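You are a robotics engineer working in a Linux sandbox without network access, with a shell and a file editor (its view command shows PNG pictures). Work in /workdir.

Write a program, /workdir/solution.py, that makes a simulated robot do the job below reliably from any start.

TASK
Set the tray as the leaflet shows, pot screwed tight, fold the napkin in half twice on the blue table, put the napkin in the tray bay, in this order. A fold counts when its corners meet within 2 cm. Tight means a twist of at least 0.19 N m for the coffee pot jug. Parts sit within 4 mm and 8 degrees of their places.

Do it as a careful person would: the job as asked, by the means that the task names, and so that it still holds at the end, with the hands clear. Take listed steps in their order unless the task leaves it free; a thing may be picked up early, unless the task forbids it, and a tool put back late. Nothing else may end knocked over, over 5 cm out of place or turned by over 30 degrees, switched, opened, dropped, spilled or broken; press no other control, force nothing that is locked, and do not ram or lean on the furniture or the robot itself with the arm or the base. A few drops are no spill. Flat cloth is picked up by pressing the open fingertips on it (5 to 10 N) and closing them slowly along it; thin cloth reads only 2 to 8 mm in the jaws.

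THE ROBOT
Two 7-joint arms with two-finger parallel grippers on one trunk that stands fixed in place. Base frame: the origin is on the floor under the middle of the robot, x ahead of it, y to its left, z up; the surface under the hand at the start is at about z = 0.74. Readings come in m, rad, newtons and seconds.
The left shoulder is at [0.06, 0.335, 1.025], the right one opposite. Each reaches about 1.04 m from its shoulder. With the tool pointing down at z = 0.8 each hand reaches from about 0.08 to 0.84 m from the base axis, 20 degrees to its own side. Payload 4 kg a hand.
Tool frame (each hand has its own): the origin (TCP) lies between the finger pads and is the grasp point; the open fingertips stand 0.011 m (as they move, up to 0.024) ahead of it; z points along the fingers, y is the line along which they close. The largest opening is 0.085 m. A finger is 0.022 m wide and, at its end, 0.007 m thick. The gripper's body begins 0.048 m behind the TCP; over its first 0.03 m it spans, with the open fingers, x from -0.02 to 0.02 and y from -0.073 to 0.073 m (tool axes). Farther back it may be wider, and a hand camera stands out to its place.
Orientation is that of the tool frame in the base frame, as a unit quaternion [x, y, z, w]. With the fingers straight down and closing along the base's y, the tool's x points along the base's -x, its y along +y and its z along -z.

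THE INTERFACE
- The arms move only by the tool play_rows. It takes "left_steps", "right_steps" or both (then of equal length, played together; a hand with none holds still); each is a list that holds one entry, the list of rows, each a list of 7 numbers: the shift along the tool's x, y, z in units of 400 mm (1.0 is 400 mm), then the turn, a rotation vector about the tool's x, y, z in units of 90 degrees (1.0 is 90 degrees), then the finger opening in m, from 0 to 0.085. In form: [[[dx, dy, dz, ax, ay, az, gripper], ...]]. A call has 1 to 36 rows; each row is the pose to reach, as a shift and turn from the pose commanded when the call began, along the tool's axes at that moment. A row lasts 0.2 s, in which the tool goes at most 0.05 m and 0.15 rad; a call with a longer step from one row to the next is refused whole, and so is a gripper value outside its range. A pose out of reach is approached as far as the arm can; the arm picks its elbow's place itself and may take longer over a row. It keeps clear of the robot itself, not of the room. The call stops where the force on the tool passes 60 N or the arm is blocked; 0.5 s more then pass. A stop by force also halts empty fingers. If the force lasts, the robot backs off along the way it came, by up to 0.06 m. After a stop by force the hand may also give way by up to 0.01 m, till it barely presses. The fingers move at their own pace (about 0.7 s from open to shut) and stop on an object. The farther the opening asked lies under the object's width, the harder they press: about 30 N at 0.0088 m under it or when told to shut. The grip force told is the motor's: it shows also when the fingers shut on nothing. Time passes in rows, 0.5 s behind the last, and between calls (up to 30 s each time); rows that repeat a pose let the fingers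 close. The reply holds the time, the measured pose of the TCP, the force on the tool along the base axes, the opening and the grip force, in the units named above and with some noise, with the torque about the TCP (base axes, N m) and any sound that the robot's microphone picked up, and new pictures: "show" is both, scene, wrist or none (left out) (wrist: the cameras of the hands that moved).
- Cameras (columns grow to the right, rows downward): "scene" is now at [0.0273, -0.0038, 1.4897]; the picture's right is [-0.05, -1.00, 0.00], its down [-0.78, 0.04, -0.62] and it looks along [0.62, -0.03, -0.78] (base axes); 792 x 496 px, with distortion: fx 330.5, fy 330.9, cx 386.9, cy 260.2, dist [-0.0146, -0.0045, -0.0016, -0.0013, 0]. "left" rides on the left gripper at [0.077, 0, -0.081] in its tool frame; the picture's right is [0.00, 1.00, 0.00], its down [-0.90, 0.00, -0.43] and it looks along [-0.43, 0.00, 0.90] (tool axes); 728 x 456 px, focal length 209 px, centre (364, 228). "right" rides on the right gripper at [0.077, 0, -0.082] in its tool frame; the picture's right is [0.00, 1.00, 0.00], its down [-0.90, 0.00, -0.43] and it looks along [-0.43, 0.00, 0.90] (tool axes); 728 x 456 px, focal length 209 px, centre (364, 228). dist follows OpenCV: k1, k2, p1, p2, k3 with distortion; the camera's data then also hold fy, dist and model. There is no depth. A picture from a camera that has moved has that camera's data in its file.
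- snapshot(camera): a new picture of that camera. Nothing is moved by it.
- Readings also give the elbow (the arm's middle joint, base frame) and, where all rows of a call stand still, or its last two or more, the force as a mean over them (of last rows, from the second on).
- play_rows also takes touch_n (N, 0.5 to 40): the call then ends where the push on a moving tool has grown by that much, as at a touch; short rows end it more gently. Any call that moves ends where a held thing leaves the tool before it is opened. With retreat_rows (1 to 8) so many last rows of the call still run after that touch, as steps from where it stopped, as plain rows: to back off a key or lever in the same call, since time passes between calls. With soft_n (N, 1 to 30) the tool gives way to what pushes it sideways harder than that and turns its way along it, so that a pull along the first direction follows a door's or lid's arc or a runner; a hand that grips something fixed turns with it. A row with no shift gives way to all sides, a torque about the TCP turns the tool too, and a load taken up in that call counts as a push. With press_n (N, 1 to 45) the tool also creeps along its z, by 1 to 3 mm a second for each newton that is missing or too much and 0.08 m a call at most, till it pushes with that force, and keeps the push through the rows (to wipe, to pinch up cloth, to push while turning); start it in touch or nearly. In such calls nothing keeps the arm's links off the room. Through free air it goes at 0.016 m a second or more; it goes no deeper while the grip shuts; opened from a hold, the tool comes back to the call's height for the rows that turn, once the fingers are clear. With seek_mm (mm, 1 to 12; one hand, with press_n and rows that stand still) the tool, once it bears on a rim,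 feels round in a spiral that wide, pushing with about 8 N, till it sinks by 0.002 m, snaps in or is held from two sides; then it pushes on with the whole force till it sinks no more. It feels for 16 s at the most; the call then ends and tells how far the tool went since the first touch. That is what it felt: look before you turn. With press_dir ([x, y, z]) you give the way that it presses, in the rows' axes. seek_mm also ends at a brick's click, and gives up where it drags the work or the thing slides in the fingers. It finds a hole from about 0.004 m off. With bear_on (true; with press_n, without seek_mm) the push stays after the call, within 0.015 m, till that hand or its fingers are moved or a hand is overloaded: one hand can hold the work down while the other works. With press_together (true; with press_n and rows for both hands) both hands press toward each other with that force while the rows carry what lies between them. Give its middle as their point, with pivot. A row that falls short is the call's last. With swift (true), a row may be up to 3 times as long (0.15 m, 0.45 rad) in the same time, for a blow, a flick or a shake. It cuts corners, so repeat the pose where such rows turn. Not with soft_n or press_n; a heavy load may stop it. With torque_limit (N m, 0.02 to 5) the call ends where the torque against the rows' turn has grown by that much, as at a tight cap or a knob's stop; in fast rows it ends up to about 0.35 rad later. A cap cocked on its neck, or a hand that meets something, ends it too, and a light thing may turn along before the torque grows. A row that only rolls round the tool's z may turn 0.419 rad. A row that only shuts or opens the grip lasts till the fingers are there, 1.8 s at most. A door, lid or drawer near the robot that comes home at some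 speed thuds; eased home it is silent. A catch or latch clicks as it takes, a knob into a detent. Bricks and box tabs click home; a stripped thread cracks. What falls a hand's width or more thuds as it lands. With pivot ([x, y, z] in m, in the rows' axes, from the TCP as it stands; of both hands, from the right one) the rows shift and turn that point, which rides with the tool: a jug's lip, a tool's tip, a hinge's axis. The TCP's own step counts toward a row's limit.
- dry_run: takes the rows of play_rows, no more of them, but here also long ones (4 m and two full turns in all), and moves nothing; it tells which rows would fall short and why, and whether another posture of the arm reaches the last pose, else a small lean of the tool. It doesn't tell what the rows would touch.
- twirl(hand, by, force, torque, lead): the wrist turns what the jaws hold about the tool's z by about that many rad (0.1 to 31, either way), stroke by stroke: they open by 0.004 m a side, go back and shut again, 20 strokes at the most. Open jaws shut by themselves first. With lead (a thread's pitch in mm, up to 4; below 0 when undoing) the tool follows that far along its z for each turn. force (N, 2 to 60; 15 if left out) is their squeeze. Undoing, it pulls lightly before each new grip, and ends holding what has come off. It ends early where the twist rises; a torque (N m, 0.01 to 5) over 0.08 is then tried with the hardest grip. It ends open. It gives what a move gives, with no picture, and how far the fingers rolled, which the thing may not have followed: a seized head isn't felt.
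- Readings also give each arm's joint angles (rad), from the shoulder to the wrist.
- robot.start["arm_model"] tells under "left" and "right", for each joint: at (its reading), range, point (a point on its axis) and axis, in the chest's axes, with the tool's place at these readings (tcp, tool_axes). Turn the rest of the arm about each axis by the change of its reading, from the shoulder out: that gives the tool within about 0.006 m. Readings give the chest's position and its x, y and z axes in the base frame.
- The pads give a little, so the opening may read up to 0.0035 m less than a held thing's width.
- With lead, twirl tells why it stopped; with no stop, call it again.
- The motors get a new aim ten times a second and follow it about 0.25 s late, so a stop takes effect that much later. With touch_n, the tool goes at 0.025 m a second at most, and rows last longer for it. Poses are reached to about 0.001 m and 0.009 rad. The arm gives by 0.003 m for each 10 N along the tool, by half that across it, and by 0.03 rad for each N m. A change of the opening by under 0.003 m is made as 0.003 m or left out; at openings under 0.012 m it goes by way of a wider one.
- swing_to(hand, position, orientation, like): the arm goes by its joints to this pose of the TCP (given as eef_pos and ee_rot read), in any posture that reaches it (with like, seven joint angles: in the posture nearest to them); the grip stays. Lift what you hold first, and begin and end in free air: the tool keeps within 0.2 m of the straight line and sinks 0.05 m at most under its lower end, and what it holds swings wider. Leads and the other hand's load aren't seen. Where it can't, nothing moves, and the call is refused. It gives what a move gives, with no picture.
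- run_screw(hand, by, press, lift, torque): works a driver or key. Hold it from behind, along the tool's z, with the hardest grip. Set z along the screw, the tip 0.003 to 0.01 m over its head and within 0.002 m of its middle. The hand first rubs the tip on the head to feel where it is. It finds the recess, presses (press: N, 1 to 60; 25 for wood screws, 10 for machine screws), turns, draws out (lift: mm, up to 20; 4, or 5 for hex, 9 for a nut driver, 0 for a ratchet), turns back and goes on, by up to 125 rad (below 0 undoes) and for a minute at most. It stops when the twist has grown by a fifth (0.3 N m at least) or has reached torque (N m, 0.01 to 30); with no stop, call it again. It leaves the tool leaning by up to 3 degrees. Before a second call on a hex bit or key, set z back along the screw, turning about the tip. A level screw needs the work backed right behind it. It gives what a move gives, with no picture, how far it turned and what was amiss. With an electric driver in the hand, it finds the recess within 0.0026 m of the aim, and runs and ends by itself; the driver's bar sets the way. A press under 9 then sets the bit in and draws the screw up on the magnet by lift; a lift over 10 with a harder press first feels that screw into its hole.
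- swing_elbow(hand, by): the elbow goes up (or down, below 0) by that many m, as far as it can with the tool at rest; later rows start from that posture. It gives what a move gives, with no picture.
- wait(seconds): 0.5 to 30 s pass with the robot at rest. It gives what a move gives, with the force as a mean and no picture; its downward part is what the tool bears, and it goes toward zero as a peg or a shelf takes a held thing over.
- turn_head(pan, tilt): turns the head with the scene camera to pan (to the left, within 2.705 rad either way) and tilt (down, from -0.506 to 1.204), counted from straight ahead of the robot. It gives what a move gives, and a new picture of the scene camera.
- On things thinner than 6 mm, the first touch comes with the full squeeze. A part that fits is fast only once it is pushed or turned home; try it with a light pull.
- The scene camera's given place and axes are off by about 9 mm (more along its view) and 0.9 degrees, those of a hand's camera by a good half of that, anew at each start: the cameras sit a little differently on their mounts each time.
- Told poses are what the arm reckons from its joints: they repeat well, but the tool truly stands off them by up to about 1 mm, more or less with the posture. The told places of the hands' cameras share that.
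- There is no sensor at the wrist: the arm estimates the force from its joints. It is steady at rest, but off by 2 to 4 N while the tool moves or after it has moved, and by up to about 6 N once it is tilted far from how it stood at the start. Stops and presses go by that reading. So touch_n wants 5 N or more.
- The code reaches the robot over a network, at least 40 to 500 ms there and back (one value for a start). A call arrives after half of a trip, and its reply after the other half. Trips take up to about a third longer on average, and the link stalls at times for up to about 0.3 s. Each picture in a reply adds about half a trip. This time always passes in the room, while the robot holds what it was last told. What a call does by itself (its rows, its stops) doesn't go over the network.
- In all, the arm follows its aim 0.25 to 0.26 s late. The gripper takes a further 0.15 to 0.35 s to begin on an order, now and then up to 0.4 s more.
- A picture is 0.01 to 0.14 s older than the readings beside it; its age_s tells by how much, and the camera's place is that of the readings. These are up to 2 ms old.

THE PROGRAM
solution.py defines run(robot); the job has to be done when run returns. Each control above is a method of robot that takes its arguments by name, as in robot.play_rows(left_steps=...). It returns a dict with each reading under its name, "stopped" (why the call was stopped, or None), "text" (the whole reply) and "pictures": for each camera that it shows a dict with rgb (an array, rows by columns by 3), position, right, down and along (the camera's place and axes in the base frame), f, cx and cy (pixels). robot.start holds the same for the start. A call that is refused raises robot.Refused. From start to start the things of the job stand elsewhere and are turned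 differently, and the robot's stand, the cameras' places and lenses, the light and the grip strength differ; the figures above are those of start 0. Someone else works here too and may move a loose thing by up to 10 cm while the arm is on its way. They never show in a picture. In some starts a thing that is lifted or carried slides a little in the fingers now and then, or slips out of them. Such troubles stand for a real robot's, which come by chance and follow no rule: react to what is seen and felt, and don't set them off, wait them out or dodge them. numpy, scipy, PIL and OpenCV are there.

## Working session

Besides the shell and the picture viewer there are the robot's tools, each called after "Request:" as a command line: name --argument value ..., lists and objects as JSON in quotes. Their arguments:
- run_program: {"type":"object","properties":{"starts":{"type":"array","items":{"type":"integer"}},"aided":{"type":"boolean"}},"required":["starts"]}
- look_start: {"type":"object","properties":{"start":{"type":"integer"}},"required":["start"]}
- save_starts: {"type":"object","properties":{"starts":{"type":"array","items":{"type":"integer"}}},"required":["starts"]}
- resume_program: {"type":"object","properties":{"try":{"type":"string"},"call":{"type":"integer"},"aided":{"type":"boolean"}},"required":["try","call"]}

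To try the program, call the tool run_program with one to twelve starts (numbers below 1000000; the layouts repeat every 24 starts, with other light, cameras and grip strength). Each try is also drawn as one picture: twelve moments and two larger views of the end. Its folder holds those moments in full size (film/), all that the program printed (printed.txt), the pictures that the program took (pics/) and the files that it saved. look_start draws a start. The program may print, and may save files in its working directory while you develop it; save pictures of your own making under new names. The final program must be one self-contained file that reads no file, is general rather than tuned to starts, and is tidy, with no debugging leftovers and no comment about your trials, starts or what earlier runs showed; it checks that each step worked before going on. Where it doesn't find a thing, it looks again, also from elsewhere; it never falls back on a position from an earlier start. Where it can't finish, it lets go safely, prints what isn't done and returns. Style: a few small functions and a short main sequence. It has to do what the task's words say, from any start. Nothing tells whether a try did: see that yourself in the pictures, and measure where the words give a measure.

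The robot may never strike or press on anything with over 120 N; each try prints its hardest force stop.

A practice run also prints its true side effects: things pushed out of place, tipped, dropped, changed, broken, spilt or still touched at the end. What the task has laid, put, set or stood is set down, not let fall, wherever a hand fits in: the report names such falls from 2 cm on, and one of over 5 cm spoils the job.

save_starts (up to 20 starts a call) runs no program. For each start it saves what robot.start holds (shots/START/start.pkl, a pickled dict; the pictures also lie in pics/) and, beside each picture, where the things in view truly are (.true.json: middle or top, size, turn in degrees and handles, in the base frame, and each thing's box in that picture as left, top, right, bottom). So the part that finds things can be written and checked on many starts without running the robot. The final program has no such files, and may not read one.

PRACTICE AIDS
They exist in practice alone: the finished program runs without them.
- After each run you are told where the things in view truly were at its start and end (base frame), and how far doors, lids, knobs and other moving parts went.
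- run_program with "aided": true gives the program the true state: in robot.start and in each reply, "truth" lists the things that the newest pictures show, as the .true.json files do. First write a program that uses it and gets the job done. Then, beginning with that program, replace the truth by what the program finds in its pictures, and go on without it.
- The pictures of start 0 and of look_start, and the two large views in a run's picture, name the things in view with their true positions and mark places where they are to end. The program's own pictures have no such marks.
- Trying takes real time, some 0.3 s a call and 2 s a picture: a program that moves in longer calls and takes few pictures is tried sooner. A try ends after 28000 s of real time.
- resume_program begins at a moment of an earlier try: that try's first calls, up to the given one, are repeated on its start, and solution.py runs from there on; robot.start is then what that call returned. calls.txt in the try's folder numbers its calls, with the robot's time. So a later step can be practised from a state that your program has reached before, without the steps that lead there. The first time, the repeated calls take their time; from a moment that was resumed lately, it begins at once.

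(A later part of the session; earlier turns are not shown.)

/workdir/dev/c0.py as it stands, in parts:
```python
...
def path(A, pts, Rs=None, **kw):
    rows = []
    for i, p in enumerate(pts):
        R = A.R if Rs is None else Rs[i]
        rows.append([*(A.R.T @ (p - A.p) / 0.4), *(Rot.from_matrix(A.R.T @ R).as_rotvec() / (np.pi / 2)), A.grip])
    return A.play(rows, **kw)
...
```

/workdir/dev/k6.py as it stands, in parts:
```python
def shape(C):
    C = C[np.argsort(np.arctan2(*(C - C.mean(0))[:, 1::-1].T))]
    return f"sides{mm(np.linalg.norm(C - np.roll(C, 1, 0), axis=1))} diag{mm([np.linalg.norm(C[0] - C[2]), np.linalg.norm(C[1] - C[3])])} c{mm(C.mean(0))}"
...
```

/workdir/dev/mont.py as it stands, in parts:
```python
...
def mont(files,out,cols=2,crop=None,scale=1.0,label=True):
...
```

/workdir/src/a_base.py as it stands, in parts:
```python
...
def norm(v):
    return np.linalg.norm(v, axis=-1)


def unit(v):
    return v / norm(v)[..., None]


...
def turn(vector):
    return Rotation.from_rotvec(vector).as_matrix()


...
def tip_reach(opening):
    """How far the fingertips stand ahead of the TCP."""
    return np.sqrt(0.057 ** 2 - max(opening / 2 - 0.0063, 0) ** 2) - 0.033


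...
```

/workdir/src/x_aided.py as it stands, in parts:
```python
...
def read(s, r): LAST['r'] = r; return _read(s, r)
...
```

View /workdir/v/m.png

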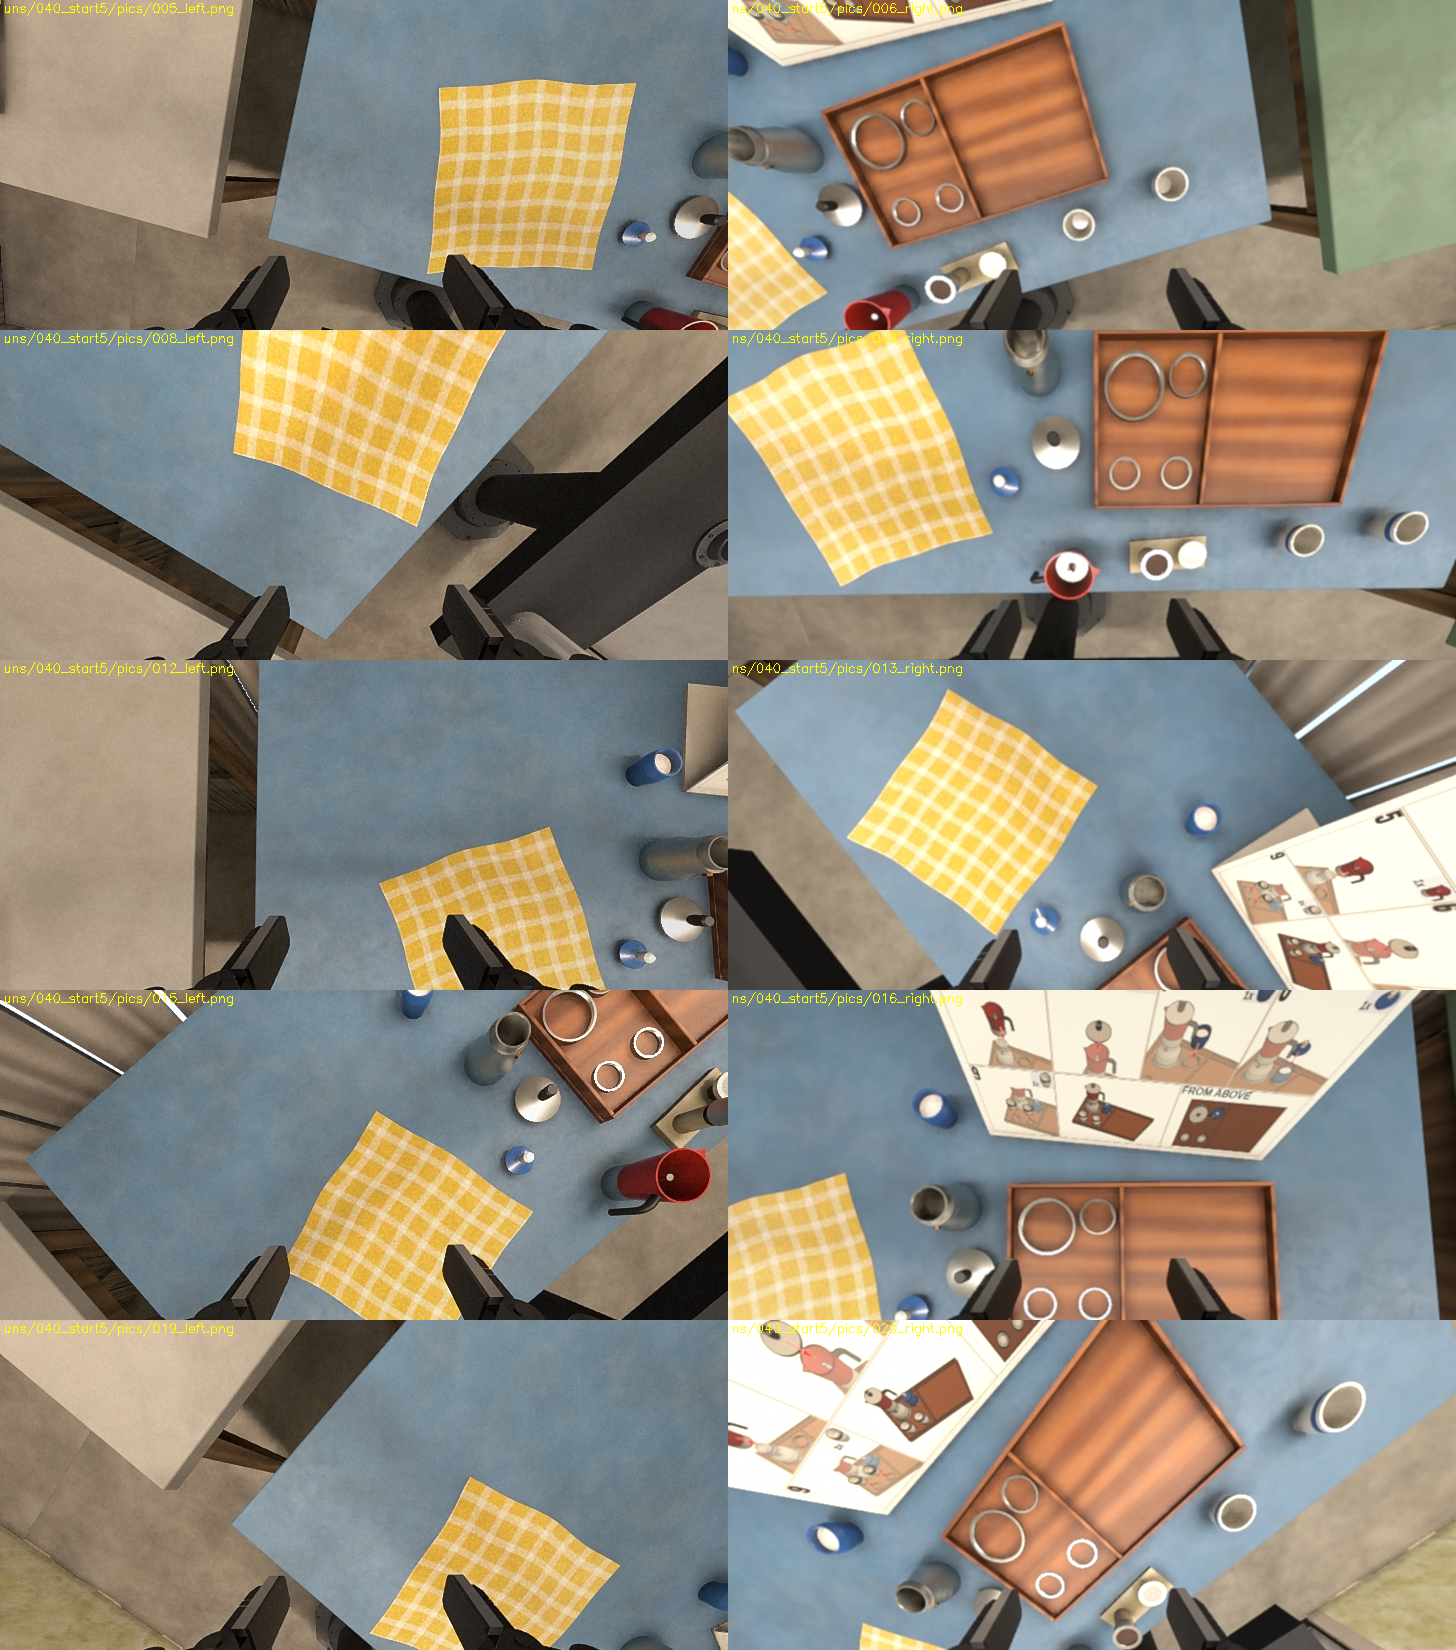

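```bash
cd /workdir; cat > dev/ds.py <<'EOF'
"""dataset: recorded snapshots with truth"""
import json,glob,cv2,numpy as np,os
def load(png):
    d=json.load(open(png[:-4]+'.json')); d['rgb']=cv2.imread(png)[:,:,::-1].copy(); d['file']=png
    return d
def records(run):
    R=json.load(open(run+'/rec.json')); J=[(f,json.load(open(f))) for f in sorted(glob.glob(run+'/pics/*.json')) if not f.endswith('true.json') and '/000_' not in f]
    out=[];k=0
    for r in R:
        for i in range(k,len(J)):
            f,j=J[i]
            if f.endswith(r['cam']+'.json') and np.allclose(j['position'],r['position'],atol=2e-4): r['png']=f[:-5]+'.png'; k=i+1; out.append(r); break
    return out
RUNS=sorted(glob.glob('runs/03[89]_start*')+glob.glob('runs/040_start*'))
if __name__=='__main__':
    for r in RUNS: R=records(r); print(r,len(R),len(json.load(open(r+'/rec.json'))))
    print(open(R[0]['png'][:-4]+'.json').read()); print(R[0]['truth'][0]); print([ (r['tag'],r['png'][-13:-10]) for r in R])
EOF
python dev/ds.py
```

```text
runs/038_start0 26 26
runs/038_start10 23 23
runs/038_start13 23 23
runs/038_start2 32 32
runs/039_start0 44 44
runs/039_start10 45 45
runs/039_start13 44 44
runs/039_start2 48 48
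runs/039_start3 44 44
runs/039_start9 42 42
runs/040_start1 40 40
runs/040_start11 40 40
runs/040_start12 41 41
runs/040_start14 40 40
runs/040_start15 40 40
runs/040_start16 41 41
runs/040_start17 40 40
runs/040_start4 40 40
runs/040_start5 46 46
runs/040_start6 40 40
runs/040_start7 40 40
runs/040_start8 40 40
{"position": [0.5014, 0.4671, 1.0981], "right": [0.2966, -0.9549, 0.0021], "down": [-0.9375, -0.2909, 0.1907], "along": [-0.1816, -0.0585, -0.9817], "f": 208.6, "cx": 364.0, "cy": 228.0, "age_s": 0.123}
{'name': 'coffee pot boiler', 'centre': [0.826, 0.125, 0.772], 'size': [0.071, 0.071, 0.064], 'yaw': 18.0, 'tilt': 0, 'foot_top_z': [0.74, 0.804]}
[('survey', '/00'), ('survey', '006'), ('survey', '/00'), ('survey', '009'), ('survey', '/01'), ('survey', '013'), ('survey', '/01'), ('survey', '016'), ('survey', '/01'), ('survey', '020'), ('find boiler', '024'), ('held boiler', '030'), ('find boiler', '034'), ('find funnel', '037'), ('held funnel', '043'), ('find funnel', '047'), ('find gasket', '050'), ('held gasket', '056'), ('find gasket', '060'), ('find jug', '063'), ('held jug', '069'), ('find jug', '073'), ('find jug', '076'), ('find jug', '088'), ('find pot lid', '090'), ('held pot lid', '096'), ('find pot lid', '101'), ('find sugar bowl', '104'), ('held sugar bowl', '110'), ('find sugar bowl', '114'), ('find bowl lid', '117'), ('held bowl lid', '123'), ('find bowl lid', '127'), ('find cup', '130'), ('held cup', '135'), ('find cup', '140'), ('find cup', '142'), ('held cup', '148'), ('find cup', '153'), ('end', '155')]
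```

```bash
cd /workdir; rm -f v/m.png; python - <<'EOF'
import sys; sys.path.insert(0,'dev')
from ds import *; from mont import mont
R=[r for r in records('runs/040_start8') if r['tag'] not in('survey',)]
ims=[]
for r in R:
    im=cv2.imread(r['png'])[20:320,164:564].copy(); cv2.putText(im,r['tag'],(3,14),0,0.5,(0,255,255),1); ims.append(im)
mont(ims,'v/m.png',5,scale=1.0)
EOF
```

```text
(no output)
```

View /workdir/v/m.png

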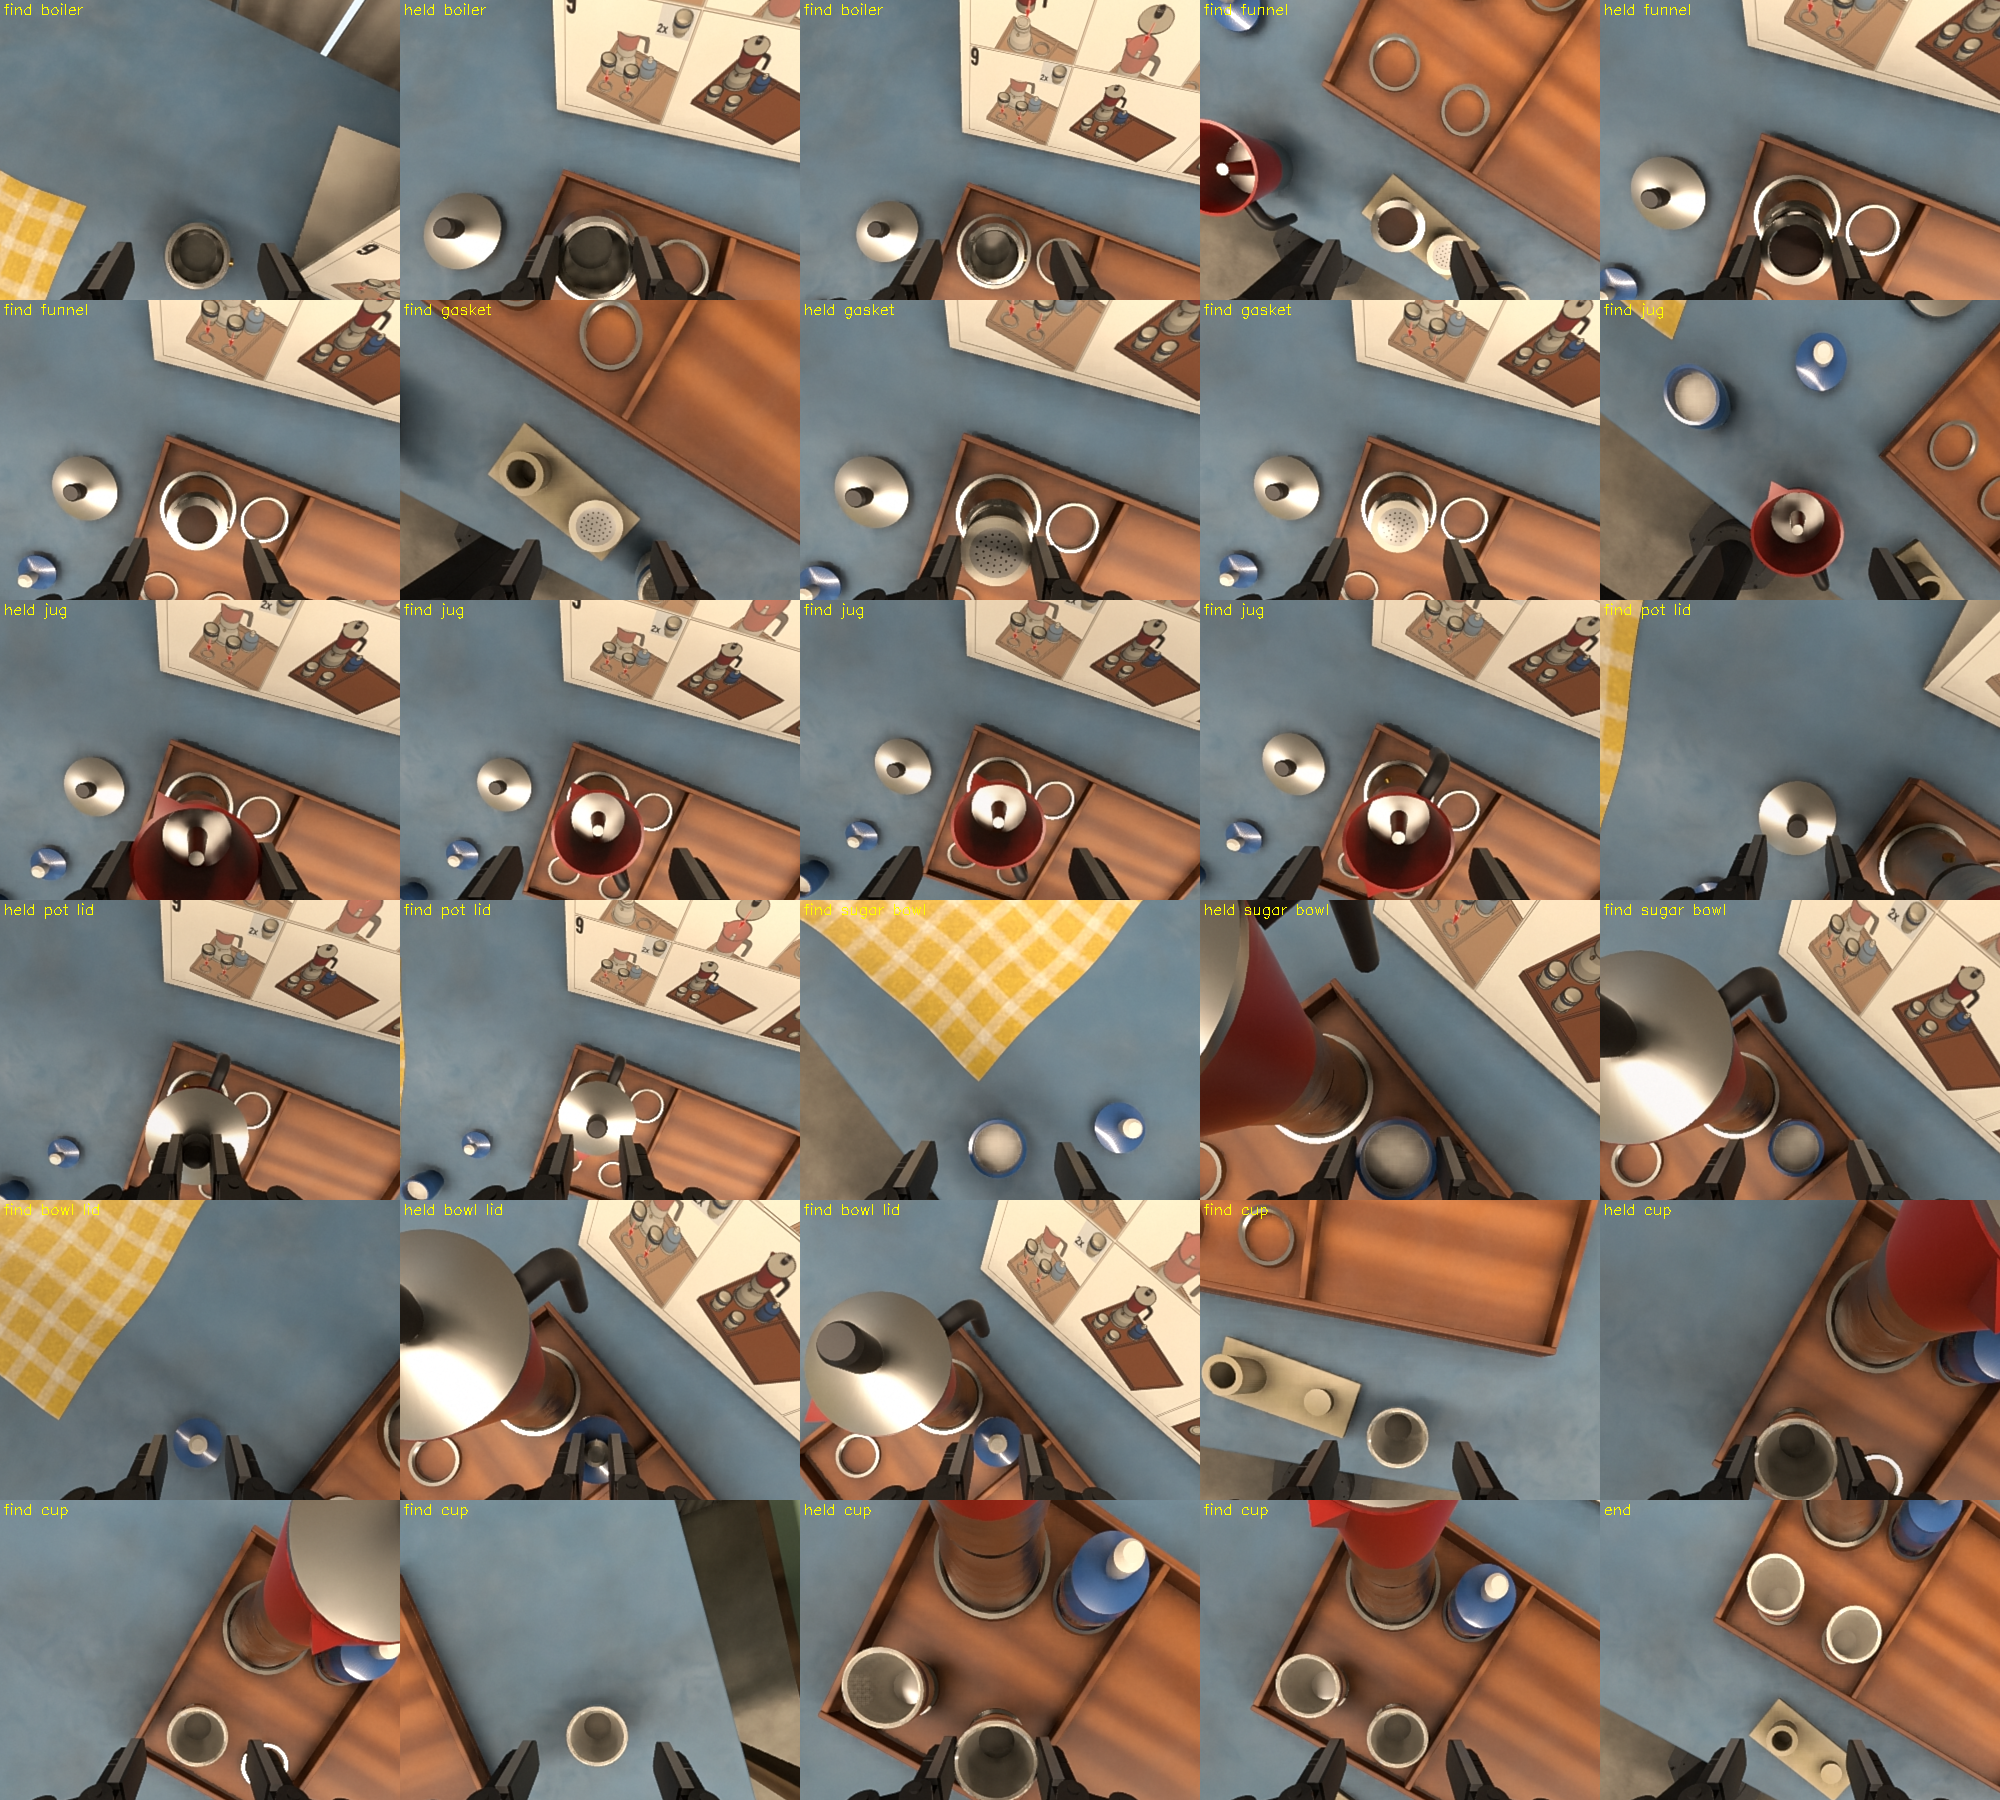

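```bash
cd /workdir
grep -h tilt runs/0{38,39,40}_*/log.txt | sort | uniq -c | head; python - <<'EOF'
import sys; sys.path.insert(0,'dev')
from ds import *
# which things moved by themselves
for run in RUNS:
    last={}; out=[]
    for r in records(run):
        cups=[t for t in r['truth'] if t['name']=='demitasse']
        for t in r['truth']:
            n=t['name']
            if n=='demitasse': continue
            c=np.array(t['centre'])
            if n in last and np.linalg.norm((c-last[n])[:2])>0.004 and not (r['tag'].startswith('held') ) and not (n.split()[-1] in r['tag'] and last[n][2]>c[2]+0.005): out.append((r['tag'],n,np.round((c-last[n])*1e3).astype(int).tolist()))
            last[n]=c
    print(run,out)
EOF
```

```text
      1 101   tilt jug 2
      2 103   tilt jug 1
      1 106   tilt jug 1
      1 107   tilt jug 84
      1 110   tilt gasket 2
      1 110   tilt jug 1
      1 111   tilt jug 84
      1 123   tilt jug 84
      1 130   tilt jug 79
      2 130   tilt pot lid 1grep: runs/038_*/log.txt: No such file or directory
Traceback (most recent call last):
  File "<stdin>", line 11, in <module>
KeyError: 'centre'
```

```bash
cd /workdir; grep tilt runs/0{39,40}_*/log.txt | awk '$NF>2' | cut -c6-; python - <<'EOF'
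import sys; sys.path.insert(0,'dev')
from ds import *
for run in RUNS:
    last={}; out=[]
    for r in records(run):
        for t in r['truth']:
            n=t['name']
            if n=='demitasse' or 'centre' not in t: continue
            c=np.array(t['centre'])
            if n in last and np.linalg.norm((c-last[n])[:2])>0.004 and not (r['tag'].startswith('held') ) and not (last[n][2]>c[2]+0.005): out.append((r['tag'],n,np.round((c-last[n])*1e3).astype(int).tolist()))
            last[n]=c
    print(run[5:],out)
EOF
```

```text
039_start0/log.txt:84   tilt gasket 3
039_start10/log.txt:86   tilt gasket 3
039_start10/log.txt:259   tilt sugar bowl 7
039_start2/log.txt:93   tilt jug 84
039_start2/log.txt:107   tilt jug 84
039_start2/log.txt:111   tilt jug 84
039_start2/log.txt:123   tilt jug 84
039_start2/log.txt:130   tilt jug 79
039_start2/log.txt:136   tilt jug 84
039_start2/log.txt:210   tilt jug 84
039_start2/log.txt:236   tilt jug 84
039_start2/log.txt:239   tilt jug 84
039_start2/log.txt:249   tilt jug 84
039_start2/log.txt:264   tilt pot lid 13
039_start2/log.txt:338   tilt jug 84
039_start2/log.txt:360   tilt jug 84
039_start9/log.txt:81   tilt gasket 3
039_start9/log.txt:251   tilt sugar bowl 163
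039_start9/log.txt:266   tilt sugar bowl 163
039_start9/log.txt:271   tilt sugar bowl 163
039_start9/log.txt:281   tilt sugar bowl 164
039_start9/log.txt:286   tilt sugar bowl 166
039_start9/log.txt:289   tilt sugar bowl 166
039_start9/log.txt:296   tilt sugar bowl 166
039_start9/log.txt:301   tilt sugar bowl 167
039_start9/log.txt:304   tilt sugar bowl 167
039_start9/log.txt:311   tilt sugar bowl 166
039_start9/log.txt:316   tilt sugar bowl 166
040_start12/log.txt:67   tilt funnel 3
040_start4/log.txt:79   tilt gasket 3
040_start5/log.txt:46   tilt boiler 17
040_start5/log.txt:52   tilt boiler 7
040_start5/log.txt:56   tilt boiler 6
040_start6/log.txt:86   tilt gasket 3
040_start8/log.txt:47   tilt boiler 9
040_start8/log.txt:51   tilt boiler 6
038_start0 []
038_start10 []
038_start13 []
038_start2 []
039_start0 [('find jug', 'coffee pot jug', [8, -3, 0]), ('find jug', 'coffee pot jug', [2, -6, 0]), ('find jug', 'coffee pot jug', [-9, -10, 0])]
039_start10 [('find jug', 'coffee pot jug', [-4, -5, 0]), ('find jug', 'coffee pot jug', [4, 8, 0])]
039_start13 [('find jug', 'coffee pot jug', [6, -3, 0]), ('find jug', 'coffee pot jug', [3, -8, 0]), ('find jug', 'coffee pot jug', [-8, -10, 0])]
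039_start2 [('find jug', 'coffee pot jug', [-1, -10, 0]), ('find jug', 'coffee pot jug', [20, 4, 1]), ('find jug', 'coffee pot jug', [20, 10, 0]), ('find jug', 'coffee pot jug', [16, -4, 0])]
039_start3 [('find jug', 'coffee pot jug', [6, -4, 0]), ('find jug', 'coffee pot jug', [1, -6, 0]), ('find jug', 'coffee pot jug', [-10, -10, 0])]
039_start9 [('find jug', 'coffee pot jug', [7, -2, 0]), ('find jug', 'coffee pot jug', [1, -7, 0])]
040_start1 []
040_start11 [('find jug', 'coffee pot jug', [4, -9, -1])]
040_start12 [('find jug', 'coffee pot jug', [5, -9, -1])]
040_start14 [('find jug', 'coffee pot jug', [7, -10, -1])]
040_start15 [('find jug', 'coffee pot jug', [20, 2, 0])]
040_start16 [('find boiler', 'coffee pot boiler', [-34, 66, 0]), ('find jug', 'coffee pot jug', [6, -9, -1])]
040_start17 [('find jug', 'coffee pot jug', [4, -8, -1])]
040_start4 [('find jug', 'coffee pot jug', [16, 8, 0])]
040_start5 [('lost', 'coffee pot boiler', [-18, -116, 16]), ('find jug', 'coffee pot jug', [5, -9, -1]), ('lost', 'funnel rest', [-1, 7, 0])]
040_start6 [('find jug', 'coffee pot jug', [5, -9, -1])]
040_start7 [('find jug', 'coffee pot jug', [5, -8, -1])]
040_start8 [('find jug', 'coffee pot jug', [18, 7, 0])]
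```

```bash
cd /workdir; cat > src/d_view.py <<'EOF'
# ---------------------------------------------------------------- pictures

def hand_boxes(opening):
    """Boxes (least and most x, y, z in the tool frame) that fill one half of the gripper, its camera and the wrist."""
    pad, tip = opening * 500, tip_reach(opening) * 1000
    return np.array([(-11, 11, pad, pad + 7, tip - 6, tip), (-11, 11, pad, pad + 13, tip - 37, tip - 6),
                     (-17, 17, pad, pad + 32, -48, tip - 37), (-20, 20, 0, pad / 3 + 61, -78, -48),
                     (-55, 92, 0, 25, -110, -78), (-38, 38, 0, 60, -110, -78),
                     (-45, 85, 0, 45, -180, -150)]).reshape(-1, 3, 2) / 1000


class View:
    """A picture from a hand's camera, with its colours scaled so that the table's blue is always the same."""

    def __init__(self, arm):
        picture = arm.robot.snapshot(camera=arm.name)["pictures"][arm.name]
        self.arm, self.rgb = arm, picture["rgb"]
        self.focal, self.middle = picture["f"], np.array([picture["cx"], picture["cy"]])
        self.told_eye = np.array(picture["position"])
        self.told_axes = Rotation.from_matrix(np.column_stack([picture[k] for k in ("right", "down", "along")]))
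        self.hidden = np.zeros(self.rgb.shape[:2], np.uint8)
        for box in hand_boxes(arm.width)[:4]:
            for half in (1, -1):
                corners = np.reshape(np.meshgrid(*box), (3, -1)).T * [1, half, 1]
                outline = cv2.convexHull(self.pixels(arm.p + corners @ arm.R.T).astype(np.int32))
                cv2.fillConvexPoly(self.hidden, outline, 1)

    def camera(self):
        """The camera's place and axes, set right by what is known of its mount."""
        mount = self.arm.mount
        return self.told_eye + self.told_axes.apply(mount[:3]), self.told_axes.as_matrix() @ turn(mount[3:])

    def pixels(self, points):
        eye, axes = self.camera()
        seen = (points - eye) @ axes
        return self.middle + self.focal * seen[..., :2] / np.maximum(seen[..., 2:], 0.005)

    def rays(self, pixels):
        return unit(np.c_[pixels - self.middle, np.full(len(pixels), self.focal)] @ self.camera()[1].T)


def calibrate(views):
    """Finds how the camera sits on its mount, from spots that two views share: their rays must cross."""
    arm, sift, spots, pairs = views[0].arm, cv2.SIFT_create(contrastThreshold=0.015), [], []
    for view in views:
        grey = cv2.resize(cv2.cvtColor(view.rgb, cv2.COLOR_RGB2GRAY), None, fx=2, fy=2, interpolation=cv2.INTER_CUBIC)
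        keys, looks = sift.detectAndCompute(grey, cv2.resize(1 - view.hidden, None, fx=2, fy=2))
        pixels = cv2.KeyPoint_convert(keys) / 2 - 0.375
        for other, other_pixels, other_looks in spots:
            alike = [(a.queryIdx, a.trainIdx) for a, b in cv2.BFMatcher().knnMatch(looks, other_looks, k=2)
                     if a.distance < 0.75 * b.distance]
            if alike:
                pairs.append((view, pixels[[i for i, _ in alike]], other, other_pixels[[j for _, j in alike]]))
        spots.append((view, pixels, looks))

    def misses(mount):
        arm.mount, errors = mount, [mount * 40]
        for view, pixels, other, other_pixels in pairs:
            base, ray = unit(other.camera()[0] - view.camera()[0]), other.rays(other_pixels)
            normal = np.cross(base, view.rays(pixels))
            errors.append(view.focal * (normal * ray).sum(1) / np.hypot(norm(normal), norm(np.cross(base, ray))))
        return np.concatenate(errors)

    for scale in (3, 1, 0.4):
        arm.mount = least_squares(misses, arm.mount, loss="cauchy", f_scale=scale, x_scale=0.01).x


EOF
cat > dev/off.py <<'EOF'
"""offline harness: runs src code on recorded pictures"""
import sys,pickle; sys.path.insert(0,'/workdir/dev')
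from ds import *; from mont import mont
def src(*names):
    g={}
    for n in names: exec(compile(open(f'/workdir/src/{n}.py').read(),n,'exec'),g)
    return g
class FakeArm:
    def __init__(s,name): s.name=name; s.mount=np.zeros(6); s.robot=s; s.side=1 if name=='left' else -1
    def snapshot(s,camera): return {'pictures':{camera:s.pic}}
    def at(s,r): s.pic=load(r['png']); s.p=np.array(r['p']); s.R=np.array(r['R']); s.width=r['w']; return s
NAMES={'coffee pot boiler':'boiler','coffee funnel':'funnel','filter gasket':'gasket','coffee pot jug':'jug','coffee pot lid':'pot lid','blue sugar bowl':'sugar bowl','sugar bowl lid':'bowl lid','demitasse':'cup'}
def tfoot(t):
    p=np.array(t['centre'])-[0,0,t['size'][2]/2]; a=np.radians(t['yaw'])
    return p-0.010*np.array([np.cos(a),np.sin(a),0]) if 'jug' in t['name'] else p
def tparts(r): return [(NAMES[t['name']],tfoot(t),t) for t in r['truth'] if t['name'] in NAMES]
def arms(run):
    A={n:FakeArm(n) for n in('left','right')}
    f=run+'/cal.pkl'
    if os.path.exists(f):
        for n,m in pickle.load(open(f,'rb')).items(): A[n].mount=m
    return A
def mm(x,d=0): return '['+' '.join(f'{v*1e3:.{d}f}' for v in np.ravel(x))+']'
EOF
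cat > dev/p1.py <<'EOF'
from off import *; import time
globals().update(src('a_base','d_view'))
for run in RUNS:
    R=records(run); A={n:FakeArm(n) for n in('left','right')}; t=time.time(); s=run[5:]
    for n,a in A.items():
        V=[View(a.at(r)) for r in R if r['tag']=='survey' and r['cam']==n]; calibrate(V); s+=f' {n} {mm(a.mount[:3],1)} {mm(a.mount[3:],1)}'
    pickle.dump({n:a.mount for n,a in A.items()},open(run+'/cal.pkl','wb'))
    a=A['right']; m=a.mount.copy()
    V=[View(a.at(r)) for r in R if r['tag']=='survey' and r['cam']=='right']
    print(s,round(time.time()-t,1),flush=True)
EOF
python dev/p1.py
```

```text
038_start0 left [6.1 1.3 -3.2] [16.4 -8.9 -0.2] right [-1.6 0.2 4.6] [-1.6 3.1 5.1] 2.9
038_start10 left [0.2 2.1 0.6] [1.2 -7.1 5.2] right [1.1 2.9 3.8] [4.7 2.4 4.0] 3.7
038_start13 left [1.1 -1.4 0.1] [6.6 9.3 -3.3] right [4.0 8.6 -8.9] [-0.6 7.9 7.0] 4.1
038_start2 left [-6.4 6.2 -7.4] [-1.4 -6.4 2.5] right [-39.9 28.6 16.1] [70.4 66.3 3.6] 3.8
039_start0 left [6.0 1.0 -3.1] [15.9 -8.8 -0.3] right [-2.0 0.3 5.0] [-1.5 3.6 4.8] 2.7
039_start10 left [0.3 2.6 0.1] [2.0 -7.2 5.2] right [0.9 2.8 3.7] [4.6 2.7 3.5] 3.5
039_start13 left [1.0 -1.4 0.2] [6.0 9.6 -3.1] right [4.0 7.5 -9.9] [-3.8 8.3 6.6] 4.0
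039_start2 left [-6.4 5.8 -6.7] [-1.6 -6.6 2.2] right [-1.0 1.4 -11.1] [3.8 1.3 -1.4] 3.2
039_start3 left [-2.2 -0.7 -9.8] [4.1 -3.4 -9.4] right [-0.1 2.3 -10.6] [0.2 0.2 -4.1] 2.3
039_start9 left [5.8 -2.6 5.6] [5.3 2.3 -7.4] right [-1.8 0.3 -6.5] [-1.7 -2.2 -1.6] 4.3
040_start1 left [0.1 1.2 2.7] [2.2 4.0 -10.7] right [2.2 -0.2 -8.1] [-0.8 0.4 -0.7] 5.3
040_start11 left [-3.2 -2.0 7.1] [-0.6 -7.4 -0.8] right [3.1 7.8 6.3] [-4.1 -13.2 1.7] 4.6
040_start12 left [-2.4 0.5 2.1] [0.8 1.9 -5.8] right [1.7 -4.7 3.7] [5.6 2.3 -5.4] 3.0
040_start14 left [-0.7 -2.6 1.9] [-2.4 5.2 2.1] right [1.1 4.3 2.1] [-4.4 -0.6 2.4] 3.0
040_start15 left [-5.7 1.4 6.2] [4.8 -8.4 -7.9] right [1.8 -4.1 -2.1] [5.5 -5.0 0.1] 4.7
040_start16 left [-2.0 0.1 2.0] [-5.0 1.5 2.7] right [-7.6 -0.9 -4.3] [3.8 3.8 -2.9] 3.2
040_start17 left [-0.1 0.4 -0.3] [-10.8 4.4 9.0] right [0.1 -3.8 1.7] [0.1 1.8 -9.8] 2.7
040_start4 left [4.4 2.5 11.8] [4.0 -4.0 2.1] right [-1.8 3.2 -9.2] [-11.3 -0.1 4.2] 3.2
040_start5 left [-0.3 6.0 4.5] [-15.1 1.4 7.1] right [0.4 0.8 -3.4] [1.4 -2.2 8.1] 3.3
040_start6 left [4.6 0.4 2.8] [3.4 -15.8 4.3] right [0.1 -1.5 1.5] [9.9 2.6 1.4] 2.4
040_start7 left [-0.9 -0.2 2.8] [-1.0 -11.2 -4.1] right [2.7 -3.2 8.0] [6.3 1.0 1.3] 5.4
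040_start8 left [-4.1 0.1 14.6] [-0.8 4.3 3.8] right [2.9 3.9 -2.1] [11.4 2.4 -8.7] 3.0
```

```bash
cd /workdir; cat > dev/p1b.py <<'EOF'
from off import *; import time
code=open('src/d_view.py').read().replace('''        arm.mount = least_squares(misses, arm.mount, loss="cauchy", f_scale=scale, x_scale=0.01).x''','''        r = least_squares(misses, arm.mount, loss="cauchy", f_scale=scale, x_scale=0.01); arm.mount=r.x
    e=r.fun[6:]; k=0; s=''
    for v,p,o,q in pairs: s+=f' {views.index(v)}{views.index(o)}:{(abs(e[k:k+len(p)])<0.7).sum()}/{len(p)}'; k+=len(p)
    print(s,'sd',mm(np.sqrt(np.diag(np.linalg.inv(r.jac.T@r.jac)))*0.3,1))''')
g=src('a_base'); g['mm']=mm; exec(code,g); globals().update(g)
for run in ['runs/038_start2','runs/039_start2','runs/039_start13','runs/040_start5','runs/040_start6','runs/039_start3']:
    R=records(run); 
    for n in ('right','left'):
        a=FakeArm(n); V=[View(a.at(r)) for r in R if r['tag']=='survey' and r['cam']==n]; calibrate(V); print(run,n,mm(a.mount,1))
EOF
python dev/p1b.py; rm -f v/m.png; python - <<'EOF'
import sys; sys.path.insert(0,'dev')
from ds import *; from mont import mont
mont([r['png'] for run in('runs/038_start2','runs/039_start2') for r in records(run) if r['tag']=='survey' and r['cam']=='right'],'v/m.png',5,scale=0.5)
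EOF
```

```text
 10:5/69 20:0/88 21:15/142 30:8/82 31:5/56 32:16/104 40:21/97 41:0/51 42:9/107 43:39/168 sd [0.5 0.5 1.2 1.3 0.7 0.9]
runs/038_start2 right [-39.9 28.6 16.1 70.4 66.3 3.6]
 10:383/486 20:232/320 21:153/248 30:135/250 31:138/261 32:184/334 40:398/535 41:456/540 42:289/426 43:168/285 sd [0.2 0.2 0.2 0.5 0.4 0.1]
runs/038_start2 left [-6.4 6.2 -7.4 -1.4 -6.4 2.5]
 10:26/69 20:2/98 21:26/142 30:9/116 31:2/38 32:31/104 40:33/116 41:2/65 42:8/102 43:90/162 sd [0.5 0.5 0.6 1.3 0.9 0.6]
runs/039_start2 right [-1.0 1.4 -11.1 3.8 1.3 -1.4]
 10:373/482 20:204/304 21:163/260 30:136/250 31:127/244 32:198/364 40:406/520 41:428/522 42:262/382 43:177/311 sd [0.2 0.3 0.2 0.6 0.5 0.2]
runs/039_start2 left [-6.4 5.8 -6.7 -1.6 -6.6 2.2]
 10:18/68 20:1/57 21:10/77 30:9/42 31:8/61 32:46/92 40:21/57 41:3/52 42:8/50 43:27/76 sd [0.5 0.8 0.8 1.6 0.9 0.7]
runs/039_start13 right [4.0 7.5 -9.9 -3.8 8.3 6.6]
 10:177/266 20:182/278 21:80/184 30:161/296 31:76/207 32:400/529 40:277/382 41:105/211 42:154/244 43:149/254 sd [0.2 0.2 0.2 0.4 0.3 0.2]
runs/039_start13 left [1.0 -1.4 0.2 6.0 9.6 -3.1]
 10:35/117 20:10/85 21:25/116 30:3/71 31:8/66 32:88/151 40:34/82 41:4/57 42:13/59 43:51/97 sd [0.4 0.5 0.6 1.3 0.9 0.5]
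runs/040_start5 right [0.4 0.8 -3.4 1.4 -2.2 8.1]
 10:181/256 20:104/174 21:64/139 30:156/285 31:152/283 32:290/452 40:251/338 41:137/208 42:124/204 43:152/218 sd [0.2 0.3 0.3 0.5 0.5 0.2]
runs/040_start5 left [-0.3 6.0 4.5 -15.1 1.4 7.1]
 10:20/51 20:2/42 21:34/97 30:8/42 31:6/45 32:62/125 40:25/66 41:5/40 42:6/45 43:53/89 sd [0.4 0.6 0.6 1.4 0.9 0.7]
runs/040_start6 right [0.1 -1.5 1.5 9.9 2.6 1.4]
 10:90/159 20:59/125 21:40/118 30:57/131 31:39/147 32:126/240 40:127/201 41:62/122 42:55/120 43:54/108 sd [0.3 0.4 0.4 0.7 0.6 0.3]
runs/040_start6 left [4.6 0.4 2.8 3.4 -15.8 4.3]
 10:25/75 20:9/59 21:19/79 30:8/50 31:11/69 32:98/146 40:16/67 41:5/41 42:9/30 43:27/52 sd [0.5 0.5 0.7 1.0 0.8 0.8]
runs/039_start3 right [-0.1 2.3 -10.6 0.2 0.2 -4.1]
 10:254/305 20:280/347 21:101/176 30:339/433 31:144/251 32:567/662 40:507/558 41:143/218 42:214/281 43:223/278 sd [0.1 0.2 0.2 0.3 0.3 0.2]
runs/039_start3 left [-2.2 -0.7 -9.8 4.1 -3.4 -9.4]
```

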